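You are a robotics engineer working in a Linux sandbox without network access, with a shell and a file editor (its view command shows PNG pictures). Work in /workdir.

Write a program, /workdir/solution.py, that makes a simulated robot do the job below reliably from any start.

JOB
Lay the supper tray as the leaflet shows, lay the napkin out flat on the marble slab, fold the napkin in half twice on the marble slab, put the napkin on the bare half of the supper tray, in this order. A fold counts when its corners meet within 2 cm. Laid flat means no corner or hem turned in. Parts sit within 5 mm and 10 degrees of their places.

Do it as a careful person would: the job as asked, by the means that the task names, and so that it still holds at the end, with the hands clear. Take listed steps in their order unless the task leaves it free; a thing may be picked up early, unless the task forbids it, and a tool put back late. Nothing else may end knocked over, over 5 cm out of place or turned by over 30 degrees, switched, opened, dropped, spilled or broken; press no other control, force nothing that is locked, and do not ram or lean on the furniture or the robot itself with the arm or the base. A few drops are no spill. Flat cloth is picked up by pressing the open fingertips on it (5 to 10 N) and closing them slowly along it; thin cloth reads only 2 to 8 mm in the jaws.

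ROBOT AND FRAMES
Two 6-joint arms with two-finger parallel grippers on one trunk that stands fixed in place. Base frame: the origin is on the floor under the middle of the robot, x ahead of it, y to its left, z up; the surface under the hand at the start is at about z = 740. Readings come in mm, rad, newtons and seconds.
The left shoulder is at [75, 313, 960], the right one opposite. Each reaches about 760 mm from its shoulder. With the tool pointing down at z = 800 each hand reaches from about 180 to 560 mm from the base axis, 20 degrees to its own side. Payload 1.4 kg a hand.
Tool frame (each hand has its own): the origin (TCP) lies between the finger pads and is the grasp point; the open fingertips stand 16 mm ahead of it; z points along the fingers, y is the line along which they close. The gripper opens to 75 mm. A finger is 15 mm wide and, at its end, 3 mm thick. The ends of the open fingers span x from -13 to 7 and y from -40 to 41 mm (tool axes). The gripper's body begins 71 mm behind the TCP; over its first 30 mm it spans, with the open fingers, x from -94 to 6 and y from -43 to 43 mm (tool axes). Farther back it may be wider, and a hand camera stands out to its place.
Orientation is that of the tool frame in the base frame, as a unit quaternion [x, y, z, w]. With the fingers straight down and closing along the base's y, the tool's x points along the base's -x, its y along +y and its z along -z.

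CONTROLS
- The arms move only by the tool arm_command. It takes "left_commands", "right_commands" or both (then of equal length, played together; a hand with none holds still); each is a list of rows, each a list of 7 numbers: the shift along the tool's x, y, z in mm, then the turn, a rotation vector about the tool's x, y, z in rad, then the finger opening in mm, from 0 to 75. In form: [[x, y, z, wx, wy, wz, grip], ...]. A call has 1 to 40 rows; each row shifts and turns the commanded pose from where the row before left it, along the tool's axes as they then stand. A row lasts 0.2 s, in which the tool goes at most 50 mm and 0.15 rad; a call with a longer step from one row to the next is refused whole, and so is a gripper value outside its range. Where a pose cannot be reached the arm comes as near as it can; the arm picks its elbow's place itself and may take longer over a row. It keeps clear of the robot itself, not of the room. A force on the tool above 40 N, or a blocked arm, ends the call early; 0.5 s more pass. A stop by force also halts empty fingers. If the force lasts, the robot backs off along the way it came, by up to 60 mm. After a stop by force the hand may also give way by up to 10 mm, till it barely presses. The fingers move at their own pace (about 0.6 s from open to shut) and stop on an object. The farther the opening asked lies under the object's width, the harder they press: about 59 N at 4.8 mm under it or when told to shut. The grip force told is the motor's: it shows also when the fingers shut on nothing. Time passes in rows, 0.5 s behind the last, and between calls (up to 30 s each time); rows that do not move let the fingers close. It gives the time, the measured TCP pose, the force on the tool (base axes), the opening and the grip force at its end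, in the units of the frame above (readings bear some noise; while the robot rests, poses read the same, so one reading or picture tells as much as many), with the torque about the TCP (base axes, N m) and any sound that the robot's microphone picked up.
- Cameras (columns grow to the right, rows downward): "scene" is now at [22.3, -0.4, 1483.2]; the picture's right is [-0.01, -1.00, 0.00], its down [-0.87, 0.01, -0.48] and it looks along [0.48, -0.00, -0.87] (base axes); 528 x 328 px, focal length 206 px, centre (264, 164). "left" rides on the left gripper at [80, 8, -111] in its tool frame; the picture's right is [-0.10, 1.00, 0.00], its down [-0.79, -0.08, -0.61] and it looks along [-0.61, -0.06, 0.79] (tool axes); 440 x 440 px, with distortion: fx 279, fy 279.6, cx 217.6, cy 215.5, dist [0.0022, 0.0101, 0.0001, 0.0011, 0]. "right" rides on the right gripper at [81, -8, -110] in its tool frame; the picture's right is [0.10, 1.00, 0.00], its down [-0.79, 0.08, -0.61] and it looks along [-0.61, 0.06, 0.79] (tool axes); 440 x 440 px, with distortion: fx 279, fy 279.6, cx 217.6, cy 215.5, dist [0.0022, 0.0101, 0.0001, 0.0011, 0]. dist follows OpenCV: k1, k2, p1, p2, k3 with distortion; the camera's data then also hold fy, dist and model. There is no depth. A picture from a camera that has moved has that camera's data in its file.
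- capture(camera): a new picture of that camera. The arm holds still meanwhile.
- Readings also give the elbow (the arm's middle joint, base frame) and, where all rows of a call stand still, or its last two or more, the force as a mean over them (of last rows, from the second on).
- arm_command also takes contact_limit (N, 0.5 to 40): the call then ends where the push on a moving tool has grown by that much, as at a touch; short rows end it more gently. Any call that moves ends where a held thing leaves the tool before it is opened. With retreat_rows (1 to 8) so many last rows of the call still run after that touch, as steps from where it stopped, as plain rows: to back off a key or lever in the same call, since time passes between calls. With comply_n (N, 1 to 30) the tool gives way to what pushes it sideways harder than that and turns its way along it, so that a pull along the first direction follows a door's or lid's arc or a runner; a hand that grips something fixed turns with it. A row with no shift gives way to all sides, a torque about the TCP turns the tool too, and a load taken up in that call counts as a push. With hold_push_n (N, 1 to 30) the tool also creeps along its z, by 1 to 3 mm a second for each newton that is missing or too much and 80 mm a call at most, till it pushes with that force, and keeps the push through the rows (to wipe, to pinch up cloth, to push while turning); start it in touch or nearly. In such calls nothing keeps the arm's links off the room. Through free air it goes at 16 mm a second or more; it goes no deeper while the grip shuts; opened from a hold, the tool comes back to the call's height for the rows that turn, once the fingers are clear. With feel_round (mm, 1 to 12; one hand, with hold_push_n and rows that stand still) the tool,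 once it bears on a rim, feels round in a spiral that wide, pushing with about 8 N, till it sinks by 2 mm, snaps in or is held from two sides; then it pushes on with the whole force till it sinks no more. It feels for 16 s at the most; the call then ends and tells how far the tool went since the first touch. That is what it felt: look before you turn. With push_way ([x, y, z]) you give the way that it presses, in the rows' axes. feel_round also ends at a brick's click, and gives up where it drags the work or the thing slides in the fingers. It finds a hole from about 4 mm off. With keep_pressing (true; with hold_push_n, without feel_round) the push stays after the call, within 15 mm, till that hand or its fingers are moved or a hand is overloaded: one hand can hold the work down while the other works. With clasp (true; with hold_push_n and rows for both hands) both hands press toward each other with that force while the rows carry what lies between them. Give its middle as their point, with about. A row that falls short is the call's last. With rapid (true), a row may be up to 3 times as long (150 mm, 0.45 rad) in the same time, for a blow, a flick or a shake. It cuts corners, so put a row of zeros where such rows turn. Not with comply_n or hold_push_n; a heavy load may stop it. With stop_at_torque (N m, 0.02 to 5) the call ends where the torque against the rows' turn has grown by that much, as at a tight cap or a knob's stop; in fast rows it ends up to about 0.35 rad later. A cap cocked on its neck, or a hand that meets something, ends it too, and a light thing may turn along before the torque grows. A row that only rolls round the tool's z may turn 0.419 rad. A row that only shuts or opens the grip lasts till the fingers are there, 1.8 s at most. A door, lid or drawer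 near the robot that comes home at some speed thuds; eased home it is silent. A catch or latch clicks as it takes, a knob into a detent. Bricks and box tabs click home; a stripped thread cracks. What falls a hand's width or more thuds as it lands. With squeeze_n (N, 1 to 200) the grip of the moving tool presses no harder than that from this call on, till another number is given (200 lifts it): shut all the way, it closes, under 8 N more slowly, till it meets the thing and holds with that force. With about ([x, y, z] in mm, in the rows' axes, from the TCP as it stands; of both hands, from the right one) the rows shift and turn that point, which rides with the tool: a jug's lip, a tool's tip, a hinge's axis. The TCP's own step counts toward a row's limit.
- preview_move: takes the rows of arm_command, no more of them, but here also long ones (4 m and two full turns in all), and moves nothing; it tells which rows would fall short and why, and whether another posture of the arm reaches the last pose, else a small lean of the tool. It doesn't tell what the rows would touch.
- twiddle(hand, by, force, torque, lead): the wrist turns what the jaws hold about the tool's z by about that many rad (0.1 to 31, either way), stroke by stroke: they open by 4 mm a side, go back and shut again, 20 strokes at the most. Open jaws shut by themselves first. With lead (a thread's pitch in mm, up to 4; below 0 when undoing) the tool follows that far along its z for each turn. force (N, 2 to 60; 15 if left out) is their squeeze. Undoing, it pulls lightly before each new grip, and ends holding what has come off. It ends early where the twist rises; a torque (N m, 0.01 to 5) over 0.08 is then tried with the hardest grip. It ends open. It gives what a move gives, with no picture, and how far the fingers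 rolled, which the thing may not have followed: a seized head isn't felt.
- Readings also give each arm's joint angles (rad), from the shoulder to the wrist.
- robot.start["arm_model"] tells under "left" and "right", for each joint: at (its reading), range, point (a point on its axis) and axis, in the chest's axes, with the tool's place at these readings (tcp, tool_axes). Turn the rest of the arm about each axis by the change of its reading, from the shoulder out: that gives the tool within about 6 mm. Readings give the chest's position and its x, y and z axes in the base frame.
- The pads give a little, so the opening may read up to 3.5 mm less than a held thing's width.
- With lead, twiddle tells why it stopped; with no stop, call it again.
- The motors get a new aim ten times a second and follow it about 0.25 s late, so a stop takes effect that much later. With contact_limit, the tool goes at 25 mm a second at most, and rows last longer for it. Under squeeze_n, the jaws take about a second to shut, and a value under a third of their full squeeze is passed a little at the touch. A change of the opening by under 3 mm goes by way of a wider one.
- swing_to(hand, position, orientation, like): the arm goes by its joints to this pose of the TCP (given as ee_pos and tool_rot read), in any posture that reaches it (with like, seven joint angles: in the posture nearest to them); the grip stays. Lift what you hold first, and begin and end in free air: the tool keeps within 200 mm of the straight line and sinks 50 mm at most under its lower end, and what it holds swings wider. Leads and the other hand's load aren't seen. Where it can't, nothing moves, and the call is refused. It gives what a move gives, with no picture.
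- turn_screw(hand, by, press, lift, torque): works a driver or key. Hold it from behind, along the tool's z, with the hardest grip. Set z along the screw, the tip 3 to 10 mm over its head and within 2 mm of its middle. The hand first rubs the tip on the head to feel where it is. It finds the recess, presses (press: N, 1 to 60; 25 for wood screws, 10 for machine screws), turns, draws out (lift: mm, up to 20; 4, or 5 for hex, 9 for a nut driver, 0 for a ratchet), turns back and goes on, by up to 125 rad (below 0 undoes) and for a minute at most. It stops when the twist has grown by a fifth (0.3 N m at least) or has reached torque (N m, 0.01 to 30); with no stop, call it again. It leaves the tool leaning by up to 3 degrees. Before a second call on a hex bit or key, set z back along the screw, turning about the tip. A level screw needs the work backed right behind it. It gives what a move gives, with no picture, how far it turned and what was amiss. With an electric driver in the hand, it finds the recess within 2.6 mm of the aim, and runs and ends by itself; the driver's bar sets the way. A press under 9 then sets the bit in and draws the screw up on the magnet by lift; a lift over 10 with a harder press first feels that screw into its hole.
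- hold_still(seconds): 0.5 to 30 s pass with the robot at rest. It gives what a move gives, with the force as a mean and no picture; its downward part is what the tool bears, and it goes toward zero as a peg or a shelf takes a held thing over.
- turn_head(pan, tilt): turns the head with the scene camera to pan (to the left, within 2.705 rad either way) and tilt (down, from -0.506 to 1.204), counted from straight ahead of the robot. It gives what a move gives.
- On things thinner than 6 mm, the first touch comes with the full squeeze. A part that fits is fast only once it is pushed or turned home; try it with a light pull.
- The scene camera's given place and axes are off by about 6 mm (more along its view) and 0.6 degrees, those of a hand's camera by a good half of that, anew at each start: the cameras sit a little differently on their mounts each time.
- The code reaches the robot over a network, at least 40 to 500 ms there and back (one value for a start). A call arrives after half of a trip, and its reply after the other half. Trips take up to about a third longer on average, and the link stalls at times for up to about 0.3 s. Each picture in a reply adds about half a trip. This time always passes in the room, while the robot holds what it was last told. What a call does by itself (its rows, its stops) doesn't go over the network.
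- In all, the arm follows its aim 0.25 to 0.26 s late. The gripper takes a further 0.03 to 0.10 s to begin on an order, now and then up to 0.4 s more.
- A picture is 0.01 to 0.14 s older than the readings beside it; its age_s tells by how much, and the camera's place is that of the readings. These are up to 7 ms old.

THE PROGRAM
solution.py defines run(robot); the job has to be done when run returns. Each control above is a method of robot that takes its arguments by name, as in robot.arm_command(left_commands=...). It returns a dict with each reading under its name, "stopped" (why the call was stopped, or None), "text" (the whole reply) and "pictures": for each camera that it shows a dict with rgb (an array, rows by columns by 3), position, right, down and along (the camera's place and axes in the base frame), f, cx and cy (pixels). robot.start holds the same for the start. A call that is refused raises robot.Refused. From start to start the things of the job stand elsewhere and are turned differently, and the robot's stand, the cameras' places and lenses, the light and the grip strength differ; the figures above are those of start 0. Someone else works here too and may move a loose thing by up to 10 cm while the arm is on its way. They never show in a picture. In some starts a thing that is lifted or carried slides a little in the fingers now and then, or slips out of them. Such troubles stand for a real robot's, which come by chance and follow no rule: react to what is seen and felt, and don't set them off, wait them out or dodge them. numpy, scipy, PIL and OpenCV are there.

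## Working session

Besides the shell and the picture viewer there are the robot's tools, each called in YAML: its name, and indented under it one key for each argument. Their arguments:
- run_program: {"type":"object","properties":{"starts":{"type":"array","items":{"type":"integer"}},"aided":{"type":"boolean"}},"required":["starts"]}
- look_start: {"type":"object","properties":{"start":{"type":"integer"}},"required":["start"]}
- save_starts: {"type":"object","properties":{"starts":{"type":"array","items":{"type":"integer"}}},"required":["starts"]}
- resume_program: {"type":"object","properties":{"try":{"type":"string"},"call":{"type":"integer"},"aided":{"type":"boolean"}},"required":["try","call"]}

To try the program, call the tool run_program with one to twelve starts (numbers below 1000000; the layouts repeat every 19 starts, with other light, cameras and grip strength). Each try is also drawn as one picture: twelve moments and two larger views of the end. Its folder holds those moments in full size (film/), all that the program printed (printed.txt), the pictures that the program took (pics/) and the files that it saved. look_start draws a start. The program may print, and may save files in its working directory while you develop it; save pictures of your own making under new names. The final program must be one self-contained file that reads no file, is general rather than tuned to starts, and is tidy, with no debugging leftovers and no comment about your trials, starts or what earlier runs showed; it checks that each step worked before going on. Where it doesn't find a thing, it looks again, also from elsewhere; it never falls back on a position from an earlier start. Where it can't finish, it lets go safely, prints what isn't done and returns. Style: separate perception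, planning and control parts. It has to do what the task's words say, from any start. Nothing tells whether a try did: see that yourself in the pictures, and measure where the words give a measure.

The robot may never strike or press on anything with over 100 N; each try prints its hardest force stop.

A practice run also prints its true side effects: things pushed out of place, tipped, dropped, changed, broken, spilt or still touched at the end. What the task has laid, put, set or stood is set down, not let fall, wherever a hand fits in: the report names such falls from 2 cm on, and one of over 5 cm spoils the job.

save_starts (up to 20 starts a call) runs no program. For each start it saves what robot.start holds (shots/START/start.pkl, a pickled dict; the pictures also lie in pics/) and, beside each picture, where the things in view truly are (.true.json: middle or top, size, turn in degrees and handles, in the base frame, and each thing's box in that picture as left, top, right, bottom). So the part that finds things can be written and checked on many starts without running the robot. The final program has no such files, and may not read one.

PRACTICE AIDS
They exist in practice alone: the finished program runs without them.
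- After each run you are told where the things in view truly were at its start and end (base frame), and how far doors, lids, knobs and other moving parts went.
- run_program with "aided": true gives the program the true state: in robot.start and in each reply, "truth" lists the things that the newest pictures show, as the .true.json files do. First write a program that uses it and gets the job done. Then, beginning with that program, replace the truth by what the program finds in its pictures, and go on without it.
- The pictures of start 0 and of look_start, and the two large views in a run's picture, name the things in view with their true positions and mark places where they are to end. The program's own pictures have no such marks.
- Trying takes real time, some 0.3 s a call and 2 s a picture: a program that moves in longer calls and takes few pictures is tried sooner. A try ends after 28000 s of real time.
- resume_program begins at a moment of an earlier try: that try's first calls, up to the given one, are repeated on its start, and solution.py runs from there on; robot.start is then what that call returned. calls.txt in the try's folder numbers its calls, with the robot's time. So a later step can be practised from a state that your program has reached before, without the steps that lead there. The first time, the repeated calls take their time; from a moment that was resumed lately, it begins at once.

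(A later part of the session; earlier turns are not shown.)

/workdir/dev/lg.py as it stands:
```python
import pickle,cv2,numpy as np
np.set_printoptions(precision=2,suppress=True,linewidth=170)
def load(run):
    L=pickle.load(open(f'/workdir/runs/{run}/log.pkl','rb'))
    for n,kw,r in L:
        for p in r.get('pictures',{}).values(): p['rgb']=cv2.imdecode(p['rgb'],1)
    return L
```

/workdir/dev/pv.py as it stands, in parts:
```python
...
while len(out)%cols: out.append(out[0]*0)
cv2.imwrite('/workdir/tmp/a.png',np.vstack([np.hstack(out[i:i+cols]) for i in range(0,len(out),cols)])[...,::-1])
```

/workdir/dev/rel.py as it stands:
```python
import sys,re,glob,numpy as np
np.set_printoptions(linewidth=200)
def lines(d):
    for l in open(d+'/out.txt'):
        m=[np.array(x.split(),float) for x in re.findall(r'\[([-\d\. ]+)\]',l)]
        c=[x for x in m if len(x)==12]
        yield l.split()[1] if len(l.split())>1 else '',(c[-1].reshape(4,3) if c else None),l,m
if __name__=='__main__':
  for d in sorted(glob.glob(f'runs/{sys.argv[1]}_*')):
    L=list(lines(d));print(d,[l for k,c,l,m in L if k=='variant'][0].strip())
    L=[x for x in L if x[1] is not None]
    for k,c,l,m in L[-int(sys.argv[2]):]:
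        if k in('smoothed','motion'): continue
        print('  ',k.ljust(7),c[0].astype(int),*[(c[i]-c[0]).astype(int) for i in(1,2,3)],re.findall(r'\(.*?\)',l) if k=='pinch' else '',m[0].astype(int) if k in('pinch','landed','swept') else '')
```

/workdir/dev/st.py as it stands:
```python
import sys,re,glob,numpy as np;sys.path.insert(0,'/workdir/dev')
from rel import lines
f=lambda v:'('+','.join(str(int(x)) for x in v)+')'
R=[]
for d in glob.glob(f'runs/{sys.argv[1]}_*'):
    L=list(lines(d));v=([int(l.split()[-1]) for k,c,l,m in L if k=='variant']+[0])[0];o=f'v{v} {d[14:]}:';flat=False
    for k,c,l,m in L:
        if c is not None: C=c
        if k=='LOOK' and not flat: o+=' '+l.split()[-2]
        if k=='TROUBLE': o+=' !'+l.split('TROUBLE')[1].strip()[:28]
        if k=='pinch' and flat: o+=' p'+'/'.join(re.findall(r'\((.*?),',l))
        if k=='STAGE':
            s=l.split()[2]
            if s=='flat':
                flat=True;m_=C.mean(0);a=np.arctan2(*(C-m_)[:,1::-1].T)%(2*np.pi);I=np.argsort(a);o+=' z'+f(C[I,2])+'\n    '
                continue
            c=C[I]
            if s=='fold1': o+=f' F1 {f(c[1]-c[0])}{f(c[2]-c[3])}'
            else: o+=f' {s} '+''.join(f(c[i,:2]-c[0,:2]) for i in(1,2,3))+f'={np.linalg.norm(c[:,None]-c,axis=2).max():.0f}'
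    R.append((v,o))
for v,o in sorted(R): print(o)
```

run_program:
  starts: [78,79,83,84,86,90,97,98,102,103,105,109]
  aided: true

```text
start 78: the program ran to its end; ended at 595 s after 247 calls; force stops 0; side effects: none; picture: runs/035_start78/film.png
truly, at the start (base frame, mm): pudding cup middle [499.0, 589.0, 767.0], turned 72.0 degrees; cream bottle middle [296.0, 707.0, 790.0], turned -2.0 degrees; cinnamon shaker middle [398.0, 713.0, 769.0], turned -132.0 degrees; pudding spoon middle [219.0, 666.0, 765.0], turned -108.0 degrees; napkin middle [332.0, 313.0, 758.0], its own corners [[353.0, 391.0, 741.0], [363.0, 266.0, 741.0], [296.0, 211.0, 741.0], [219.0, 359.0, 741.0]], 32% lying open; marble slab top [365.0, 330.0, 740.0], turned -90.0 degrees; bare half of the supper tray top [286.0, 0.0, 748.0], turned -90.0 degrees; supper tray middle [350.0, 0.0, 752.0], turned -90.0 degrees; serving board middle [309.0, 633.0, 750.0], turned -108.0 degrees
truly, at the end (base frame, mm): pudding cup middle [499.0, 589.0, 767.0], turned 72.0 degrees; cream bottle middle [296.0, 707.0, 790.0], turned -2.0 degrees; cinnamon shaker middle [398.0, 713.0, 769.0], turned -132.0 degrees; pudding spoon middle [219.0, 666.0, 765.0], turned -108.0 degrees; napkin middle [275.0, -9.0, 754.0], its own corners [[314.0, 105.0, 749.0], [292.0, 98.0, 750.0], [307.0, 67.0, 750.0], [398.0, -33.0, 750.0]], 33% lying open; marble slab top [365.0, 330.0, 740.0], turned -90.0 degrees; bare half of the supper tray top [286.0, 0.0, 748.0], turned -90.0 degrees
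truly, parts that move: left lid clip turns from 0 (shut) to 70 (open) degrees: 70 at the start, 70 to 70 on the way, 70 at the end
real time 1058 cpu 24

start 79: the program ran to its end; ended at 569 s after 248 calls; force stops 0; side effects: none; picture: runs/035_start79/film.png
truly, at the start (base frame, mm): pudding cup middle [571.0, 608.0, 767.0], turned 56.0 degrees; cream bottle middle [408.0, 746.0, 759.0], turned -171.0 degrees; cinnamon shaker middle [337.0, 726.0, 755.0], turned 12.0 degrees; pudding spoon middle [305.0, 595.0, 765.0], turned -79.0 degrees; napkin middle [382.0, 313.0, 758.0], its own corners [[403.0, 391.0, 741.0], [413.0, 266.0, 741.0], [347.0, 211.0, 741.0], [270.0, 359.0, 741.0]], 32% lying open; marble slab top [415.0, 330.0, 740.0], turned -90.0 degrees; bare half of the supper tray top [336.0, 0.0, 748.0], turned -90.0 degrees; supper tray middle [400.0, 0.0, 752.0], turned -90.0 degrees; serving board middle [399.0, 609.0, 750.0], turned -79.0 degrees
truly, at the end (base frame, mm): pudding cup middle [571.0, 608.0, 767.0], turned 56.0 degrees; cream bottle middle [408.0, 746.0, 759.0], turned -171.0 degrees; cinnamon shaker middle [337.0, 726.0, 755.0], turned 12.0 degrees; pudding spoon middle [305.0, 595.0, 765.0], turned -79.0 degrees; napkin middle [335.0, -4.0, 753.0], its own corners [[393.0, 84.0, 750.0], [388.0, 84.0, 751.0], [406.0, 60.0, 749.0], [399.0, 45.0, 751.0]], 27% lying open; marble slab top [415.0, 330.0, 740.0], turned -90.0 degrees; bare half of the supper tray top [336.0, 0.0, 748.0], turned -90.0 degrees
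truly, parts that move: left lid clip turns from 0 (shut) to 70 (open) degrees: 70 at the start, 70 to 70 on the way, 70 at the end; right lid clip turns from 0 (shut) to 70 (open) degrees: 70 at the start, 70 to 70 on the way, 70 at the end
real time 907 cpu 26

start 83: the program ran to its end; ended at 462 s after 208 calls; force stops 0; side effects: none; picture: runs/035_start83/film.png
truly, at the start (base frame, mm): pudding cup middle [439.0, 498.0, 777.0], turned -133.0 degrees; cream bottle middle [298.0, 679.0, 780.0], turned -99.0 degrees; cinnamon shaker middle [463.0, 596.0, 779.0], turned 175.0 degrees; pudding spoon middle [234.0, 567.0, 765.0], turned -92.0 degrees; napkin middle [332.0, 263.0, 758.0], its own corners [[353.0, 341.0, 741.0], [363.0, 216.0, 741.0], [296.0, 161.0, 741.0], [219.0, 309.0, 741.0]], 32% lying open; marble slab top [365.0, 280.0, 740.0], turned -90.0 degrees; bare half of the supper tray top [286.0, -50.0, 748.0], turned -90.0 degrees; supper tray middle [350.0, -50.0, 752.0], turned -90.0 degrees; serving board middle [328.0, 559.0, 750.0], turned -92.0 degrees
truly, at the end (base frame, mm): pudding cup middle [515.0, 500.0, 768.0], turned -91.0 degrees; cream bottle middle [298.0, 679.0, 780.0], turned -99.0 degrees; cinnamon shaker middle [463.0, 596.0, 779.0], turned 175.0 degrees; pudding spoon middle [234.0, 567.0, 765.0], turned -92.0 degrees; napkin middle [271.0, -63.0, 754.0], its own corners [[299.0, 44.0, 751.0], [307.0, 41.0, 750.0], [304.0, 37.0, 759.0], [390.0, -105.0, 758.0]], 31% lying open; marble slab top [365.0, 280.0, 740.0], turned -90.0 degrees; bare half of the supper tray top [286.0, -50.0, 748.0], turned -90.0 degrees
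truly, parts that move: left lid clip turns from 0 (shut) to 70 (open) degrees: 70 at the start, 70 to 70 on the way, 70 at the end
real time 822 cpu 21

start 84: the program ran to its end; ended at 499 s after 232 calls; force stops 0; side effects: none; picture: runs/035_start84/film.png
truly, at the start (base frame, mm): pudding cup middle [359.0, 544.0, 767.0], turned 29.0 degrees; cinnamon shaker middle [448.0, 401.0, 779.0], turned -92.0 degrees; pudding spoon middle [257.0, 385.0, 765.0], turned -85.0 degrees; napkin middle [332.0, 113.0, 758.0], its own corners [[353.0, 191.0, 741.0], [363.0, 66.0, 741.0], [297.0, 11.0, 741.0], [220.0, 159.0, 741.0]], 32% lying open; marble slab top [365.0, 130.0, 740.0], turned -90.0 degrees; bare half of the supper tray top [286.0, -200.0, 748.0], turned -90.0 degrees; supper tray middle [350.0, -200.0, 752.0], turned -90.0 degrees; serving board middle [352.0, 391.0, 750.0], turned -85.0 degrees
truly, at the end (base frame, mm): pudding cup middle [359.0, 544.0, 767.0], turned 29.0 degrees; cream bottle middle [171.0, 486.0, 780.0], turned -166.0 degrees; cinnamon shaker middle [448.0, 401.0, 779.0], turned -92.0 degrees; pudding spoon middle [257.0, 385.0, 765.0], turned -85.0 degrees; napkin middle [291.0, -237.0, 755.0], its own corners [[366.0, -157.0, 753.0], [383.0, -170.0, 749.0], [353.0, -171.0, 751.0], [363.0, -301.0, 763.0]], 28% lying open; marble slab top [365.0, 130.0, 740.0], turned -90.0 degrees; bare half of the supper tray top [286.0, -200.0, 748.0], turned -90.0 degrees
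truly, parts that move: left lid clip turns from 0 (shut) to 70 (open) degrees: 70 at the start, 70 to 70 on the way, 70 at the end
real time 859 cpu 23

start 86: the program ran to its end; ended at 520 s after 234 calls; force stops 0; side effects: none; picture: runs/035_start86/film.png
truly, at the start (base frame, mm): pudding cup middle [523.0, 489.0, 767.0], turned -138.0 degrees; cream bottle middle [343.0, 545.0, 790.0], turned 62.0 degrees; cinnamon shaker middle [371.0, 628.0, 769.0], turned -80.0 degrees; pudding spoon middle [264.0, 494.0, 765.0], turned -99.0 degrees; napkin middle [332.0, 213.0, 758.0], its own corners [[353.0, 291.0, 741.0], [363.0, 166.0, 741.0], [297.0, 111.0, 741.0], [220.0, 259.0, 741.0]], 32% lying open; marble slab top [365.0, 230.0, 740.0], turned -90.0 degrees; bare half of the supper tray top [286.0, -100.0, 748.0], turned -90.0 degrees; supper tray middle [350.0, -100.0, 752.0], turned -90.0 degrees; serving board middle [357.0, 475.0, 750.0], turned -99.0 degrees
truly, at the end (base frame, mm): pudding cup middle [523.0, 489.0, 767.0], turned -138.0 degrees; cream bottle middle [343.0, 545.0, 790.0], turned 62.0 degrees; cinnamon shaker middle [371.0, 628.0, 769.0], turned -80.0 degrees; pudding spoon middle [264.0, 494.0, 765.0], turned -99.0 degrees; napkin middle [280.0, -120.0, 754.0], its own corners [[333.0, -19.0, 750.0], [326.0, -16.0, 750.0], [322.0, -31.0, 758.0], [373.0, -176.0, 750.0]], 29% lying open; marble slab top [365.0, 230.0, 740.0], turned -90.0 degrees; bare half of the supper tray top [286.0, -100.0, 748.0], turned -90.0 degrees
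truly, parts that move: left lid clip turns from 0 (shut) to 70 (open) degrees: 70 at the start, 70 to 70 on the way, 70 at the end
real time 889 cpu 24

start 90: the program ran to its end; ended at 546 s after 237 calls; force stops 0; side effects: none; picture: runs/035_start90/film.png
truly, at the start (base frame, mm): pudding cup middle [367.0, 590.0, 777.0], turned -175.0 degrees; cream bottle middle [495.0, 648.0, 759.0], turned 96.0 degrees; cinnamon shaker middle [503.0, 511.0, 769.0], turned -60.0 degrees; pudding spoon middle [217.0, 576.0, 765.0], turned -83.0 degrees; napkin middle [332.0, 263.0, 758.0], its own corners [[353.0, 341.0, 741.0], [363.0, 216.0, 741.0], [297.0, 161.0, 741.0], [220.0, 309.0, 741.0]], 32% lying open; marble slab top [365.0, 280.0, 740.0], turned -90.0 degrees; bare half of the supper tray top [286.0, -50.0, 748.0], turned -90.0 degrees; serving board middle [311.0, 584.0, 750.0], turned -83.0 degrees; supper tray middle [350.0, -50.0, 752.0], turned -90.0 degrees
truly, at the end (base frame, mm): pudding cup middle [367.0, 590.0, 777.0], turned -175.0 degrees; cream bottle middle [495.0, 648.0, 759.0], turned 96.0 degrees; cinnamon shaker middle [503.0, 511.0, 769.0], turned -60.0 degrees; pudding spoon middle [217.0, 576.0, 765.0], turned -83.0 degrees; napkin middle [260.0, -57.0, 753.0], its own corners [[323.0, 28.0, 750.0], [325.0, 30.0, 751.0], [331.0, 8.0, 749.0], [298.0, 5.0, 753.0]], 27% lying open; marble slab top [365.0, 280.0, 740.0], turned -90.0 degrees; bare half of the supper tray top [286.0, -50.0, 748.0], turned -90.0 degrees
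truly, parts that move: left lid clip turns from 0 (shut) to 70 (open) degrees: 70 at the start, 70 to 70 on the way, 70 at the end
real time 960 cpu 23

start 97: the program ran to its end; ended at 562 s after 231 calls; force stops 0; side effects: none; picture: runs/035_start97/film.png
truly, at the start (base frame, mm): pudding cup middle [499.0, 589.0, 767.0], turned 72.0 degrees; cream bottle middle [296.0, 707.0, 790.0], turned -2.0 degrees; cinnamon shaker middle [398.0, 713.0, 769.0], turned -132.0 degrees; pudding spoon middle [219.0, 666.0, 765.0], turned -108.0 degrees; napkin middle [332.0, 313.0, 758.0], its own corners [[353.0, 391.0, 741.0], [363.0, 266.0, 741.0], [296.0, 211.0, 741.0], [219.0, 359.0, 741.0]], 32% lying open; marble slab top [365.0, 330.0, 740.0], turned -90.0 degrees; bare half of the supper tray top [286.0, 0.0, 748.0], turned -90.0 degrees; supper tray middle [350.0, 0.0, 752.0], turned -90.0 degrees; serving board middle [309.0, 633.0, 750.0], turned -108.0 degrees
truly, at the end (base frame, mm): cream bottle middle [296.0, 707.0, 790.0], turned -2.0 degrees; cinnamon shaker middle [398.0, 713.0, 769.0], turned -132.0 degrees; pudding spoon middle [219.0, 666.0, 765.0], turned -108.0 degrees; napkin middle [371.0, 294.0, 742.0], its own corners [[507.0, 441.0, 741.0], [518.0, 159.0, 741.0], [237.0, 142.0, 753.0], [263.0, 396.0, 743.0]], 95% lying open; marble slab top [365.0, 330.0, 740.0], turned -90.0 degrees; bare half of the supper tray top [286.0, 0.0, 748.0], turned -90.0 degrees; left lid clip middle [385.0, -510.0, 833.0], turned to 70.0 degrees (shut 0.0, open 70.0); daisy pitcher middle [425.0, -398.0, 800.0], turned -90.0 degrees; coaster middle [275.0, -395.0, 743.0], turned -90.0 degrees; little crock middle [385.0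, -620.0, 811.0], turned -90.0 degrees; little cooker dial middle [283.0, -620.0, 777.0], turned to 0.0 degrees (shut 0.0, open 180.0); little slow cooker middle [357.0, -620.0, 788.0], turned -90.0 degrees; supper tray middle [350.0, 0.0, 752.0], turned -90.0 degrees
truly, parts that move: left lid clip turns from 0 (shut) to 70 (open) degrees: 70 at the start, 70 to 70 on the way, 70 at the end; little cooker dial turns from 0 (shut) to 180 (open) degrees: 0 at the start, 0 to 0 on the way, 0 at the end
CRASH Trouble("the napkin doesn't lie flat")
real time 967 cpu 23

start 98: the program ran to its end; ended at 537 s after 231 calls; force stops 0; side effects: none; picture: runs/035_start98/film.png
truly, at the start (base frame, mm): pudding cup middle [571.0, 608.0, 767.0], turned 56.0 degrees; cream bottle middle [408.0, 746.0, 759.0], turned -171.0 degrees; cinnamon shaker middle [337.0, 726.0, 755.0], turned 12.0 degrees; pudding spoon middle [305.0, 595.0, 765.0], turned -79.0 degrees; napkin middle [382.0, 313.0, 758.0], its own corners [[403.0, 391.0, 741.0], [413.0, 266.0, 741.0], [347.0, 211.0, 741.0], [270.0, 359.0, 741.0]], 32% lying open; marble slab top [415.0, 330.0, 740.0], turned -90.0 degrees; bare half of the supper tray top [336.0, 0.0, 748.0], turned -90.0 degrees; supper tray middle [400.0, 0.0, 752.0], turned -90.0 degrees; serving board middle [399.0, 609.0, 750.0], turned -79.0 degrees
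truly, at the end (base frame, mm): pudding cup middle [571.0, 608.0, 767.0], turned 56.0 degrees; cream bottle middle [408.0, 746.0, 759.0], turned -171.0 degrees; cinnamon shaker middle [337.0, 726.0, 755.0], turned 12.0 degrees; pudding spoon middle [305.0, 595.0, 765.0], turned -79.0 degrees; napkin middle [330.0, -13.0, 756.0], its own corners [[360.0, 88.0, 750.0], [281.0, 54.0, 756.0], [352.0, 32.0, 750.0], [422.0, -29.0, 749.0]], 29% lying open; marble slab top [415.0, 330.0, 740.0], turned -90.0 degrees; bare half of the supper tray top [336.0, 0.0, 748.0], turned -90.0 degrees
truly, parts that move: left lid clip turns from 0 (shut) to 70 (open) degrees: 70 at the start, 70 to 70 on the way, 70 at the end; right lid clip turns from 0 (shut) to 70 (open) degrees: 70 at the start, 70 to 70 on the way, 70 at the end
real time 968 cpu 23

start 102: the program ran to its end; ended at 589 s after 242 calls; force stops 0; side effects: none; picture: runs/035_start102/film.png
truly, at the start (base frame, mm): pudding cup middle [439.0, 498.0, 777.0], turned -133.0 degrees; cream bottle middle [298.0, 679.0, 780.0], turned -99.0 degrees; cinnamon shaker middle [463.0, 596.0, 779.0], turned 175.0 degrees; pudding spoon middle [234.0, 567.0, 765.0], turned -92.0 degrees; napkin middle [332.0, 263.0, 758.0], its own corners [[353.0, 341.0, 741.0], [363.0, 216.0, 741.0], [296.0, 161.0, 741.0], [219.0, 309.0, 741.0]], 32% lying open; marble slab top [365.0, 280.0, 740.0], turned -90.0 degrees; bare half of the supper tray top [286.0, -50.0, 748.0], turned -90.0 degrees; supper tray middle [350.0, -50.0, 752.0], turned -90.0 degrees; serving board middle [328.0, 559.0, 750.0], turned -92.0 degrees
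truly, at the end (base frame, mm): pudding cup middle [515.0, 501.0, 768.0], turned -92.0 degrees; cream bottle middle [298.0, 679.0, 780.0], turned -99.0 degrees; cinnamon shaker middle [463.0, 596.0, 779.0], turned 175.0 degrees; pudding spoon middle [234.0, 567.0, 765.0], turned -92.0 degrees; napkin middle [268.0, -59.0, 754.0], its own corners [[289.0, 62.0, 767.0], [276.0, 57.0, 762.0], [268.0, 38.0, 754.0], [395.0, -106.0, 757.0]], 35% lying open; marble slab top [365.0, 280.0, 740.0], turned -90.0 degrees; bare half of the supper tray top [286.0, -50.0, 748.0], turned -90.0 degrees
truly, parts that move: left lid clip turns from 0 (shut) to 70 (open) degrees: 70 at the start, 70 to 70 on the way, 70 at the end; right lid clip turns from 0 (shut) to 70 (open) degrees: 70 at the start, 70 to 70 on the way, 70 at the end
real time 1028 cpu 25

start 103: the program ran to its end; ended at 550 s after 228 calls; force stops 0; side effects: none; picture: runs/035_start103/film.png
truly, at the start (base frame, mm): pudding cup middle [359.0, 544.0, 767.0], turned 29.0 degrees; cinnamon shaker middle [448.0, 400.0, 779.0], turned -92.0 degrees; pudding spoon middle [258.0, 385.0, 765.0], turned -85.0 degrees; napkin middle [332.0, 113.0, 758.0], its own corners [[353.0, 191.0, 741.0], [363.0, 66.0, 741.0], [297.0, 11.0, 741.0], [220.0, 159.0, 741.0]], 32% lying open; marble slab top [365.0, 130.0, 740.0], turned -90.0 degrees; bare half of the supper tray top [286.0, -200.0, 748.0], turned -90.0 degrees; supper tray middle [350.0, -200.0, 752.0], turned -90.0 degrees; serving board middle [352.0, 391.0, 750.0], turned -85.0 degrees
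truly, at the end (base frame, mm): pudding cup middle [359.0, 544.0, 767.0], turned 29.0 degrees; cream bottle middle [171.0, 486.0, 780.0], turned -167.0 degrees; cinnamon shaker middle [448.0, 401.0, 779.0], turned -92.0 degrees; pudding spoon middle [257.0, 386.0, 765.0], turned -85.0 degrees; napkin middle [281.0, -238.0, 753.0], its own corners [[365.0, -177.0, 750.0], [362.0, -174.0, 750.0], [359.0, -192.0, 750.0], [356.0, -187.0, 751.0]], 25% lying open; marble slab top [365.0, 130.0, 740.0], turned -90.0 degrees; bare half of the supper tray top [286.0, -200.0, 748.0], turned -90.0 degrees
truly, parts that move: left lid clip turns from 0 (shut) to 70 (open) degrees: 70 at the start, 70 to 70 on the way, 70 at the end
real time 891 cpu 23

start 105: the program ran to its end; ended at 546 s after 231 calls; force stops 0; side effects: none; picture: runs/035_start105/film.png
truly, at the start (base frame, mm): pudding cup middle [522.0, 490.0, 767.0], turned -138.0 degrees; cream bottle middle [343.0, 545.0, 790.0], turned 62.0 degrees; cinnamon shaker middle [371.0, 628.0, 769.0], turned -80.0 degrees; pudding spoon middle [264.0, 494.0, 765.0], turned -99.0 degrees; napkin middle [332.0, 213.0, 758.0], its own corners [[353.0, 291.0, 741.0], [363.0, 166.0, 741.0], [297.0, 111.0, 741.0], [219.0, 259.0, 741.0]], 32% lying open; marble slab top [365.0, 230.0, 740.0], turned -90.0 degrees; bare half of the supper tray top [286.0, -100.0, 748.0], turned -90.0 degrees; supper tray middle [350.0, -100.0, 752.0], turned -90.0 degrees; serving board middle [357.0, 476.0, 750.0], turned -99.0 degrees
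truly, at the end (base frame, mm): pudding cup middle [522.0, 490.0, 767.0], turned -138.0 degrees; cinnamon shaker middle [371.0, 628.0, 769.0], turned -80.0 degrees; pudding spoon middle [264.0, 494.0, 765.0], turned -99.0 degrees; napkin middle [289.0, -121.0, 752.0], its own corners [[341.0, -36.0, 749.0], [337.0, -37.0, 750.0], [384.0, -73.0, 758.0], [387.0, -100.0, 758.0]], 29% lying open; marble slab top [365.0, 230.0, 740.0], turned -90.0 degrees; bare half of the supper tray top [286.0, -100.0, 748.0], turned -90.0 degrees
truly, parts that move: left lid clip turns from 0 (shut) to 70 (open) degrees: 70 at the start, 70 to 70 on the way, 70 at the end; little cooker dial turns from 0 (shut) to 180 (open) degrees: 0 at the start, 0 to 0 on the way, 0 at the end
real time 986 cpu 24

start 109: the program ran to its end; ended at 589 s after 253 calls; force stops 0; side effects: none; picture: runs/035_start109/film.png
truly, at the start (base frame, mm): pudding cup middle [367.0, 590.0, 777.0], turned -175.0 degrees; cream bottle middle [495.0, 648.0, 759.0], turned 96.0 degrees; cinnamon shaker middle [503.0, 511.0, 769.0], turned -60.0 degrees; pudding spoon middle [217.0, 576.0, 765.0], turned -83.0 degrees; napkin middle [332.0, 263.0, 758.0], its own corners [[353.0, 341.0, 741.0], [363.0, 216.0, 741.0], [297.0, 161.0, 741.0], [220.0, 309.0, 741.0]], 32% lying open; marble slab top [365.0, 280.0, 740.0], turned -90.0 degrees; bare half of the supper tray top [286.0, -50.0, 748.0], turned -90.0 degrees; serving board middle [311.0, 584.0, 750.0], turned -83.0 degrees; supper tray middle [350.0, -50.0, 752.0], turned -90.0 degrees
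truly, at the end (base frame, mm): pudding cup middle [367.0, 590.0, 777.0], turned -175.0 degrees; cream bottle middle [495.0, 648.0, 759.0], turned 96.0 degrees; cinnamon shaker middle [503.0, 511.0, 769.0], turned -60.0 degrees; pudding spoon middle [217.0, 576.0, 765.0], turned -83.0 degrees; napkin middle [268.0, -49.0, 751.0], its own corners [[327.0, 35.0, 749.0], [312.0, 37.0, 750.0], [320.0, 37.0, 752.0], [324.0, 24.0, 750.0]], 26% lying open; marble slab top [365.0, 280.0, 740.0], turned -90.0 degrees; bare half of the supper tray top [286.0, -50.0, 748.0], turned -90.0 degrees
truly, parts that move: left lid clip turns from 0 (shut) to 70 (open) degrees: 70 at the start, 70 to 70 on the way, 70 at the end; right lid clip turns from 0 (shut) to 70 (open) degrees: 70 at the start, 70 to 70 on the way, 70 at the end
real time 1038 cpu 24
```

```bash
cd /workdir; python3 dev/st.py 035; cat dev/ov.py; sed -n '/STAGE flat/,$p' runs/035_start86/out.txt | grep -v motion | cut -c1-170
```

```text
v0 105: 0.32 0.41 0.93 0.95 0.96 0.96 z(3,13,1,8)
     p1.7/1.9 F1 (-5,3,1)(-11,5,12) F1 (-4,3,1)(8,6,10) p2.3 fold2 (-5,-2)(44,-102)(24,-123)=126 ironed (-4,1)(53,-40)(50,-58)=85 p2.9 tray (-4,-1)(43,-37)(46,-64)=81
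v1 97: 0.32 0.4 0.94 0.93 0.87 0.94 0.94 0.84 0.87 0.95
v2 98: 0.32 0.42 0.94 0.97 0.97 0.97 z(1,14,1,13)
     p1.8/2.2 F1 (-82,-4,9)(-23,9,-8) F1 (-85,-3,5)(-5,11,-6) p1.8 fold2 (-87,-4)(-29,-48)(-1,-142)=163 ironed (-86,-2)(-25,-47)(0,-140)=163 p2.2 tray (-79,-34)(-8,-56)(62,-117)=164
v3 78: 0.32 0.39 0.96 0.95 0.96 0.95 z(2,14,1,17)
     p1.8/1.8 F1 (-20,11,-1)(2,6,-3) F1 (-21,12,-1)(2,5,-4) p1.5 fold2 (-21,10)(-10,-20)(19,-179)=193 ironed (-22,10)(-12,-22)(21,-181)=196 p2.4 tray (-22,-7)(-7,-38)(84,-138)=169
v4 109: 0.32 0.4 0.93 0.94 0.95 0.96 z(1,15,1,16)
     p1.8/2.2 F1 (-12,4,0)(-3,5,6) F1 (-12,4,0)(6,6,1) p2.2 fold2 (-12,3)(-5,2)(-4,-6)=12 ironed (-12,5)(-4,2)(-3,-3)=13 p2.6 tray (-15,2)(-7,2)(-3,-11)=18
v5 90: 0.32 0.45 0.92 0.95 0.94 0.96 z(6,15,1,8)
     p1.6/1.8 F1 (-18,-13,28)(-24,9,3) F1 (6,1,0)(31,9,3) p2.3 fold2 (5,2)(21,-20)(-14,-20)=36 ironed (6,2)(21,-19)(-14,-17)=35 p3.0 tray (2,2)(8,-20)(-25,-23)=37
v6 83: 0.32 0.43 0.91 0.96 0.96 z(4,13,3,24)
     p2.2/1.9 F1 (0,-1,10)(26,2,-1) F1 (9,4,-1)(25,1,-1) p1.7 fold2 (10,4)(8,0)(32,-180)=185 ironed (10,2)(8,-2)(33,-184)=187 p3.2 tray (8,-3)(5,-7)(91,-149)=175
v7 102: 0.32 0.41 0.92 0.95 0.96 0.97 z(2,13,2,13)
     p1.8/1.8 F1 (-7,1,1)(-3,-3,-1) F1 (-12,-1,1)(-4,-4,-1) p1.3 fold2 (-10,-2)(-23,-17)(37,-214)=217 ironed (-11,-2)(-25,-18)(40,-214)=218 p2.6 tray (-13,-5)(-21,-24)(106,-168)=202
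v8 84: 0.32 0.41 !the fingers closed on nothin 0.46 0.93 0.94 0.94 z(5,16,5,18)
     p2.2/1.6 F1 (27,-1,-9)(2,-9,3) F1 (38,3,7)(1,-8,0) p1.8 fold2 (38,2)(9,-1)(49,-191)=197 !stroke the napkin can't be r !stroke the napkin can't be r ironed (38,2)(9,-1)(49,-191)=197 p2.3 tray (17,-13)(-13,-14)(-3,-144)=144
v9 103: 0.32 0.41 0.85 0.94 0.95 z(11,12,6,12)
     p1.8/1.9 F1 (-5,5,2)(-6,1,10) F1 (-5,4,0)(4,0,7) p1.8 fold2 (-6,4)(-7,-12)(-19,-10)=22 ironed (-5,5)(-7,-10)(-15,-7)=17 p2.1 tray (-3,3)(-6,-15)(-9,-10)=18
v10 79: 0.32 0.41 0.93 0.82 0.85 0.94 0.94 0.96 z(10,15,6,14)
     p1.7/1.7 F1 (-1,3,1)(4,-5,7) F1 (-2,1,1)(2,-2,2) p2.3 fold2 (-2,0)(13,-19)(6,-27)=28 ironed (-3,0)(13,-21)(7,-28)=30 p2.1 tray (-5,0)(13,-24)(6,-39)=41
v11 86: 0.32 0.4 0.87 0.94 0.95 z(7,13,12,20)
     p1.8/1.8 F1 (-2,6,0)(7,0,3) F1 (-4,6,0)(13,4,-1) p1.8 fold2 (-4,6)(-8,-4)(9,-205)=211 ironed (-4,5)(-7,-7)(21,-209)=215 p2.1 tray (-7,3)(-11,-12)(40,-157)=167
import sys;sys.path.insert(0,'/workdir/dev')
from vw import *
cols=int(sys.argv[1]);size=int(sys.argv[2]);out=[]
for run in sys.argv[3:]:
    run,*sel=run.replace('runs/','').split(':')
    L=load(run);V=views(run,os.environ.get('BASE'));i=-1;row=[]
    for n,kw,r in L:
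        if not n.startswith('note'): i+=1
        if n=='note:napkin':
            vs=[V[k] for k in sorted(V) if k<=i][-kw['count']:];g=S.Grid(kw['slab']-220,kw['slab']+220,440/size/2)
            im=cv2.resize(np.uint8(S.mosaic(vs,g.points(kw['slab'][2]+3),lambda v:v.rgb)[0]),(size,size),interpolation=cv2.INTER_AREA)
            for p,c in zip(vs[-1].truth['napkin']['own_corners'],((0,255,0),(0,255,255),(0,0,255),(255,255,0))): cv2.circle(im,tuple(np.int32(g.pixel(p)/2)),2,c,-1)
            im=top(im);cv2.putText(im,run[9:]+':'+str(i),(2,12),0,.4,(0,255,0));row.append(im)
    if sel: row=[row[int(k)] for k in sel if -len(row)<=int(k)<len(row)]
    out+=row
save(out,cols)
134 STAGE flat
142 pinch [(1.8, 92, 0), (1.8, 90, 5)] [272 330  13 279  80  13] [522 361   7 271 341  31 281  62  25 527  88  22] 0.9 771.0
145 watch [166. 193.] [463 351   6 268 349 158 284  60 150 460  81  22] [270 337 140 281  77 139]
148 watch [36. 65.] [463 351   7 398 357  68 407  68  58 459  81  22] [398 345  50 406  86  49]
151 watch [ 7. 36.] [463 351   7 427 358  41 435  71  37 459  81  22] [428 347  22 433  87  27]
159 watch [ 6. 32.] [463 351   7 431 356  42 436  66  31 462  75  16] [431 347  22 434  83  21]
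159 landed [431 347  22 434  83  21] [463 351   7 431 356  42 436  66  31 462  75  16] 0.48 782.0
160 opened [463 353   3 461 359   3 466  77  25 462  76  17] 0.49 765.0
161 risen [463 353   3 461 359   3 470  74  18 463  74  15] 0.49 761.0
166 LOOK 0.47 [130 302 147 279] [ 2  3 11  8  4  4  5  4] [463 353   3 461 359   3 470  74  18 463  74  15] 0.49 761.0
166 STAGE fold1
175 smoothed [461 353   2 457 359   2 472  75   6 459  71   7] 0.49 761.0
180 LOOK 0.47 [135 295 146 273] [1 3 8 7 8 4 2 5] [461 353   2 457 359   2 472  75   6 459  71   7] 0.49 761.0
180 STAGE fold1
186 pinch [(1.8, 3, 0)] [396 101  10] [461 353   2 457 359   2 456  86  36 453  84  20] 0.47 776.0
188 watch [171. 177.] [461 353   2 457 359   2 454 160 103 455  82  20] [ 393  179   85  322 -395  219]
190 watch [50. 56.] [461 353   2 457 359   2 450 322  48 465 122   2] [ 389  300   50  322 -395  219]
192 watch [25. 31.] [461 354   2 457 360   2 453 342  15 468 143   2] [ 389  326   20  322 -395  219]
196 watch [21. 27.] [461 354   2 457 360   2 451 349  14 470 149   2] [ 387  330   18  322 -395  219]
196 landed [387 330  18] [461 354   2 457 360   2 451 349  14 470 149   2] 0.32 769.0
197 opened [461 354   1 457 360   2 453 350   9 470 149   1] 0.33 769.0
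198 risen [461 354   1 457 360   2 453 350   9 470 149   1] 0.33 769.0
202 LOOK 0.32 [166 231 146 148] [ 5 13  7 11 18  9  2  4] [461 354   1 457 360   2 453 350   9 470 149   1] 0.33 769.0
202 STAGE fold2
207 smoothed [446 372   2 442 377   2 439 365   9 467 163   1] 0.34 769.0
211 LOOK 0.33 [163 231 146 151] [ 0 11  6 12  7 13  2  4] [446 372   2 442 377   2 439 365   9 467 163   1] 0.34 769.0
211 STAGE ironed
217 pinch [(2.1, -39, 0)] [333 251  13] [444 372   2 439 377   2 437 365   9 453 157   1] 0.3 778.0
219 landed [ 231 -149   21] [-44] [3. 1. 1.] [ 333  -18   10  326  -15   10  323  -31   18  374 -174   12] 0.27 785.0
225 swept [ 212 -174   29] [ 333  -19   10  326  -16   10  322  -31   18  373 -176   10] 0.29 782.0
230 LOOK 0.26 [119 168 149 175] [23  1  9 11 11  7  3 12] [ 333  -19   10  326  -16   10  322  -31   18  373 -176   10] 0.29 782.0
230 STAGE tray
```

```bash
cd /workdir && cat > dev/wp.py <<'E'
# wp.py cols size fold k RUN.. : k-th watch picture(s) of that fold
import sys;sys.path.insert(0,'/workdir/dev')
from lg import *
from rel import lines
def watches(run):
    W={1:[],2:[]};f=0
    for k,c,l,m in lines('/workdir/runs/'+run):
        if k=='STAGE': f={'flat':1,'fold1':2}.get(l.split()[2],0)
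        if k=='watch' and f: W[f].append(int(l.split()[0]))
    return W
if __name__=='__main__':
  cols,size,fold=map(int,sys.argv[1:4]);ks=[int(k) for k in sys.argv[4].split(',')];out=[]
  for run in sys.argv[5:]:
    c=[l for l in load(run) if not l[0].startswith('note')]
    for k in ks:
      e=watches(run)[fold][k]
      for i in range(e-2+fold,e+1):
        p=cv2.resize(list(c[i][2]['pictures'].values())[0]['rgb'],(size,size),interpolation=cv2.INTER_AREA);cv2.putText(p,run[9:]+':'+str(i),(3,14),0,.5,(0,255,0));out.append(p)
  while len(out)%cols: out.append(out[0]*0)
  cv2.imwrite('/workdir/tmp/a.png',np.vstack([np.hstack(out[i:i+cols]) for i in range(0,len(out),cols)])[...,::-1])
E
python3 dev/wp.py 4 330 2 0 035_start{109,90,103,79,105,98,78,83,102,84,86}; for r in 105 109 103 79 90; do echo $r; tac runs/035_start$r/out.txt | sed '/STAGE fold1/q' | tac | grep -v "motion\|LOOK\|STAGE" | cut -c1-110 | head -9; done
```

```text
105
183 pinch [(2.3, 0, 0)] [397 112   8] [445 359   1 441 358   2 454  94  19 440  87  14] 0.44 767.0
185 watch [161. 161.] [445 359   1 441 358   2 453 196  58 437 165  83] [ 391  192   81  324 -395  219]
187 watch [102. 101.] [441 368   1 437 366   2 507 268  33 494 247  45] [ 443  265   45  324 -395  219]
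189 watch [81. 79.] [441 368   1 437 366   2 495 271  23 467 251  25] [ 436  287   18  324 -395  219]
194 watch [78. 77.] [441 368   1 437 366   2 488 273  31 462 254  31] [ 432  289   18  324 -395  219]
194 landed [432 289  18] [441 368   1 437 366   2 488 273  31 462 254  31] 0.27 771.0
195 opened [441 368   1 436 366   2 482 266  22 463 245  17] 0.28 769.0
196 risen [441 368   1 436 366   2 485 266  23 465 245  16] 0.28 769.0
206 smoothed [433 368   1 429 369   1 486 328  25 483 310  29] 0.28 773.0
109
203 pinch [(2.2, 0, 0)] [377 153  11] [461 402   1 449 405   1 447 135  32 440 134  31] 0.48 772.0
205 watch [171. 174.] [461 402   1 449 405   1 451 241  98 443 229  96] [ 378  232   84  323 -395  220]
207 watch [56. 59.] [461 402   1 449 405   1 456 360  56 449 350  60] [ 384  347   51  323 -395  220]
209 watch [29. 32.] [461 402   1 449 406   1 455 388  21 447 381  27] [ 382  374   19  323 -395  220]
214 watch [21. 23.] [461 403   1 449 406   1 453 402  19 444 391  22] [ 381  384   18  323 -395  220]
214 landed [381 384  18] [461 403   1 449 406   1 453 402  19 444 391  22] 0.27 783.0
215 opened [461 403   1 449 406   1 456 405   4 457 397   4] 0.27 765.0
216 risen [461 403   1 449 406   1 456 405   4 457 397   4] 0.27 765.0
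226 smoothed [472 425   1 460 430   1 468 427   1 469 422   2] 0.26 764.0
103
179 pinch [(1.8, -9, 0)] [391  17  10] [508 263   3 503 267   3 443 -16  18 434 -14  13] 0.48 766.0
181 watch [184. 187.] [508 263   3 503 267   3 468  75  86 456  71  86] [ 406   94   84  321 -396  220]
183 watch [55. 58.] [508 263   3 503 267   3 493 220  47 481 212  52] [ 428  221   52  321 -396  220]
185 watch [30. 33.] [509 263   3 504 267   4 496 250  10 477 234  31] [ 433  246   21  321 -396  220]
190 watch [25. 28.] [510 263   3 504 267   3 501 250   8 480 238  31] [ 436  250   20  321 -396  220]
190 landed [436 250  20] [510 263   3 504 267   3 501 250   8 480 238  31] 0.26 771.0
191 opened [510 263   3 504 267   3 503 251   2 491 253   7] 0.27 758.0
192 risen [510 263   3 504 267   3 503 251   2 491 253   7] 0.27 758.0
202 smoothed [517 274   2 512 279   2 510 264   3 502 267   5] 0.27 757.0
79
206 pinch [(2.3, -1, 0)] [380 180   8] [484 425   2 482 425   3 442 180  36 428 157  16] 0.47 776.0
208 watch [176. 176.] [484 425   2 482 425   3 452 239  96 434 242  90] [ 390  259   80  319 -396  221]
210 watch [90. 90.] [481 438   2 479 438   3 495 354  78 469 336  70] [ 433  353   51  319 -396  221]
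212 watch [54. 54.] [480 438   2 478 438   3 484 401  50 461 389  45] [ 423  391   19  319 -396  221]
215 watch [51. 51.] [480 438   2 478 438   3 481 406  48 457 393  45] [ 420  394   18  319 -396  221]
215 landed [420 394  18] [480 438   2 478 438   3 481 406  48 457 393  45] 0.26 789.0
216 opened [480 438   2 478 438   3 493 419   1 486 411   3] 0.27 762.0
217 risen [480 438   2 478 438   3 493 419   1 486 411   3] 0.27 762.0
227 smoothed [476 439   2 473 439   3 489 418   1 483 411   3] 0.27 770.0
90
193 pinch [(2.3, -1, 0)] [404 145  12] [460 403   1 465 404   1 480 132  32 445 136  31] 0.47 772.0
195 watch [174. 175.] [460 403   1 465 404   1 474 236  99 442 223 102] [ 399  226   84  324 -393  224]
197 watch [54. 55.] [460 403   1 465 404   1 469 366  52 439 350  67] [ 398  346   54  324 -393  224]
199 watch [27. 29.] [460 404   1 465 406   1 473 389  19 437 380  36] [ 396  374   21  324 -393  224]
201 watch [35. 36.] [460 404   1 465 406   1 477 379  25 441 370  37] [ 401  367   19  324 -393  224]
201 landed [401 367  19] [460 404   1 465 406   1 477 379  25 441 370  37] 0.28 777.0
202 opened [460 404   1 465 406   1 481 384   1 446 384  10] 0.28 771.0
203 risen [460 404   1 465 406   1 481 384   1 446 384  10] 0.28 771.0
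213 smoothed [459 406   2 465 408   1 480 387   1 445 389   5] 0.27 771.0
```

View /workdir/tmp/a.png

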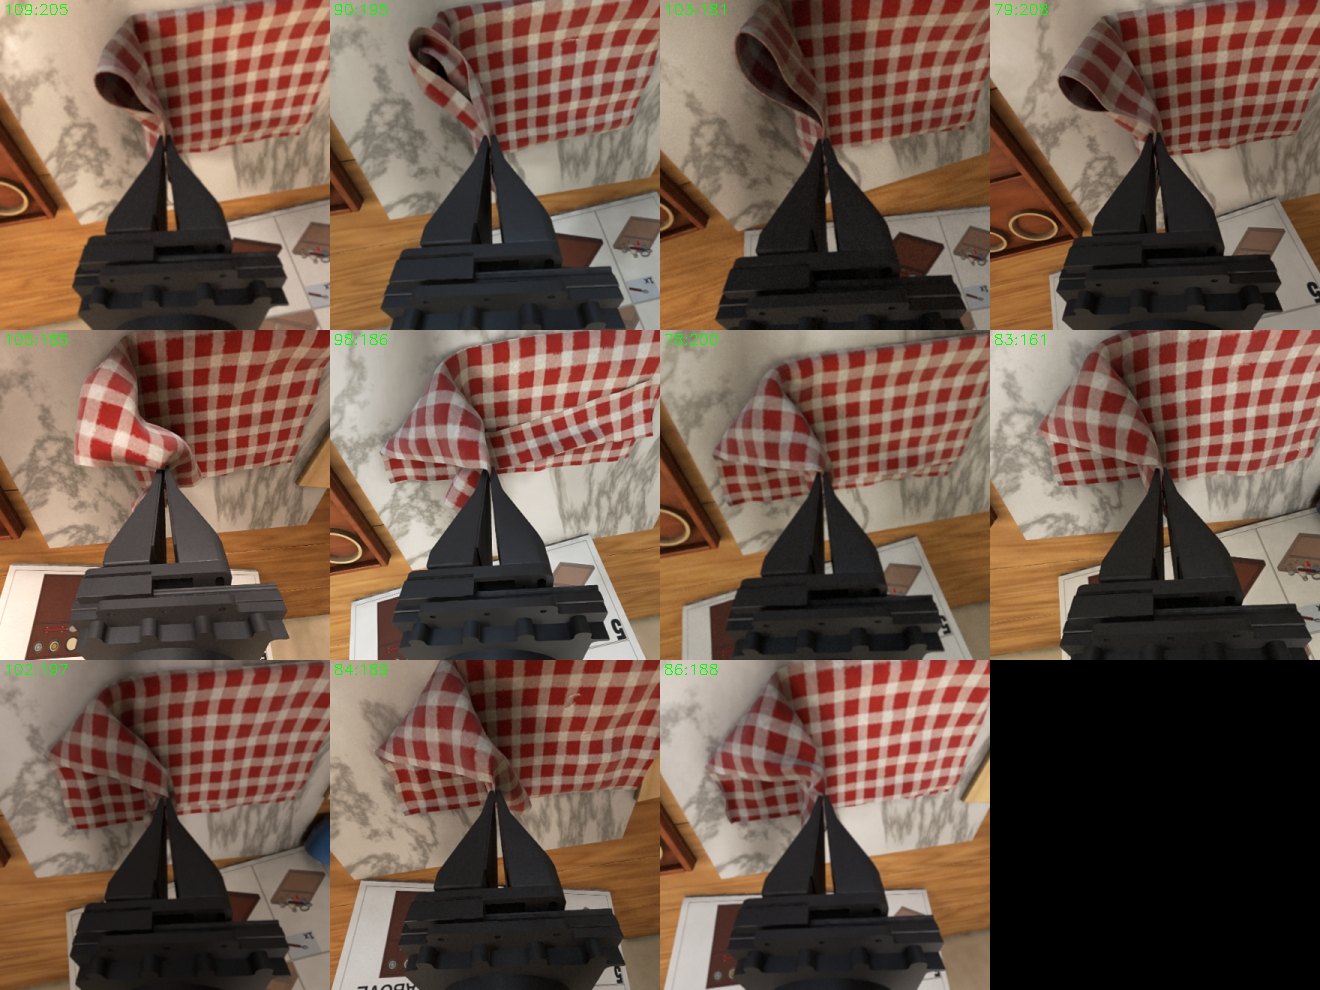

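```bash
cd /workdir && python3 dev/ov.py 6 250 035_start105:-6:-5:-4:-3 035_start79:-4:-3 035_start98:-6:-5:-4 035_start84:-6:-5:-4 035_start90:-6:-5:-4 035_start78:-6:-5:-4 035_start83:-6:-5:-4 035_start102:-6:-5:-4; for r in 98 84 90 78 83 102; do echo $r; sed -n '/STAGE flat/,/smoothed/p' runs/035_start$r/out.txt | grep -v "motion\|LOOK\|STAGE\|risen" | cut -c1-110 | sed '3d;5d'; done
```

```text
98
139 pinch [(1.8, 84, 0), (2.2, 92, 5)] [275 401  13 284 154  11] [516 445   2 277 415  29 287 146  13 540 163 
142 watch [155. 174.] [428 448   1 270 422 154 289 148 146 460 169  13] [271 407 139 287 155 145]
148 watch [35. 26.] [447 451   2 404 443  29 428 174  17 452 168  13] [404 431  14 425 182  17]
157 landed [422 433  12 427 181  16] [468 450   2 421 444  27 428 173  15 449 167  13] 0.43 774.0
158 opened [469 452   2 435 423  35 433 178   8 449 168  12] 0.44 775.0
173 smoothed [467 452   2 382 449   7 439 181   7 444 170  13] 0.44 761.0
84
142 pinch [(2.2, -88, 10), (1.6, 91, 0)] [275 255  10 290  10   8] [515 308   6 275 267  33 294  -9  23 546  2
145 watch [184. 176.] [449 315   4 278 274 160 300  -9 150 486  45  18] [278 262 138 295   8 137]
151 watch [27. 38.] [452 319  10 415 316  43 445  36  37 470  46  18] [416 304  22 442  55  24]
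160 landed [421 307  20 441  54  20] [451 321  13 420 318  42 442  34  32 468  47  17] 0.45 782.0
161 opened [451 321  12 454 316  47 473  35  16 471  44  13] 0.47 787.0
176 smoothed [441 318   1 479 321   8 473  38   5 472  46   5] 0.47 766.0
90
148 pinch [(1.6, 90, -4), (1.8, 89, 5)] [265 395  12 268 154  12] [523 420   6 268 402  28 260 141   6 525 133
151 watch [164. 202.] [466 400   6 267 409 155 264 143 131 446 114   8] [264 401 140 271 155 139]
157 watch [18. 42.] [459 401   5 420 399  32 413 137   9 453 114   8] [418 393  16 422 150  17]
166 landed [422 393  14 432 151  14] [459 402   4 424 400  30 422 141   5 454 113   8] 0.44 786.0
167 opened [459 402   4 453 386  24 433 125  10 454 113   8] 0.44 784.0
182 smoothed [460 403   1 466 404   1 478 123  11 447 114   8] 0.48 766.0
78
153 pinch [(1.8, 90, 0), (1.8, 91, 5)] [266 415  11 268 171  11] [530 437   2 271 426  27 271 143  25 530 153 
156 watch [191. 208.] [472 433   2 268 432 155 275 138 151 468 153  17] [264 421 140 271 165 138]
162 watch [27. 47.] [474 432   2 430 444  30 438 148  18 467 153  17] [426 435  15 439 178  12]
171 landed [432 435  17 443 182  15] [477 432   2 436 443  31 447 148  24 467 152  17] 0.51 772.0
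172 opened [477 432   2 457 443   1 473 153   5 471 147   8] 0.51 755.0
187 smoothed [476 432   2 455 444   1 464 158   8 462 153  12] 0.51 755.0
83
118 pinch [(2.2, 95, 0), (1.9, 89, 9)] [274 392  10 282 142   9] [527 422   4 274 398  27 285 122  28 523 143 
121 watch [176. 183.] [454 428   4 272 403 155 285 123 159 460 153  24] [273 397 139 282 141 141]
127 watch [29. 32.] [458 429   4 424 423  30 439 141  28 468 150  10] [424 417  15 439 165  15]
133 landed [429 416  14 454 161  14] [454 430   4 429 420  31 455 137  27 480 151  10] 0.46 774.0
134 opened [453 430   5 449 428  18 488 154  36 480 150  10] 0.49 776.0
149 smoothed [463 436   3 472 440   2 503 156   7 478 155   8] 0.5 756.0
102
151 pinch [(1.8, 94, -4), (1.8, 90, 4)] [269 403  11 284 155  10] [528 437   2 269 415  24 286 131  26 546 150
154 watch [191. 198.] [464 432   2 267 423 153 290 127 150 478 147  13] [268 411 140 286 152 139]
160 watch [26. 26.] [459 432   1 428 432  34 453 135  24 479 147  13] [428 420  20 452 164  17]
169 landed [431 422  21 455 161  13] [460 432   1 431 431  34 454 133  20 478 146  13] 0.5 774.0
170 opened [460 432   1 453 433   2 476 143   9 480 145  10] 0.5 757.0
184 smoothed [463 434   1 451 433   2 480 151   9 484 155  10] 0.5 756.0
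```

View /workdir/tmp/a.png

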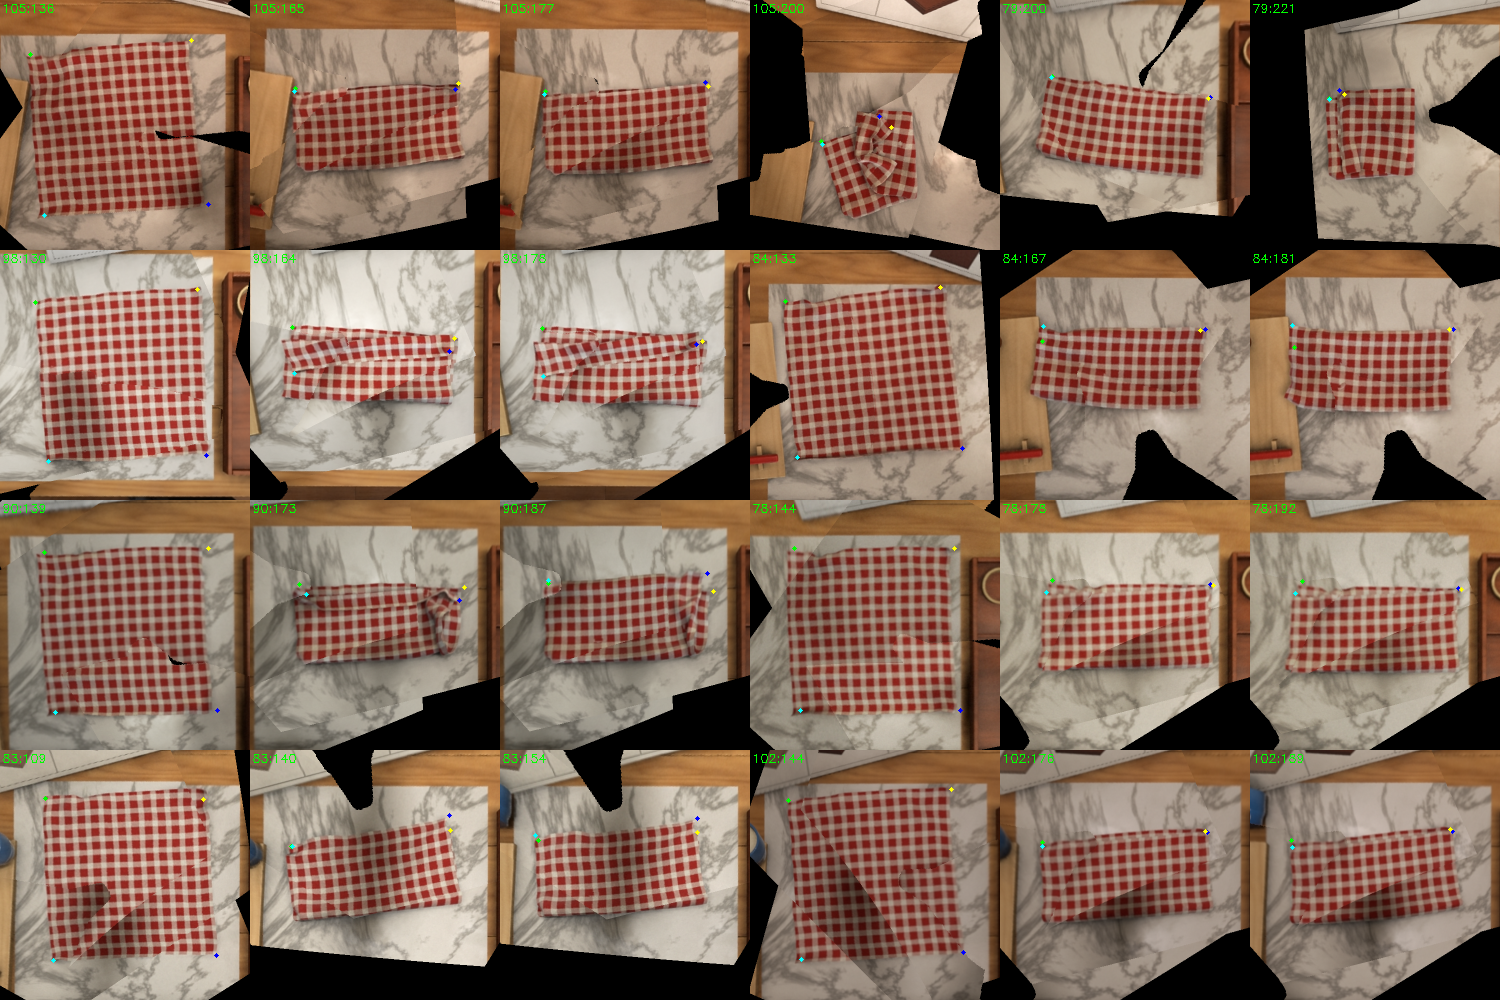

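```bash
cd /workdir && python3 dev/wp.py 4 380 1 -1 035_start{86,84,83,78,90,98}
```

```text
(no output)
```

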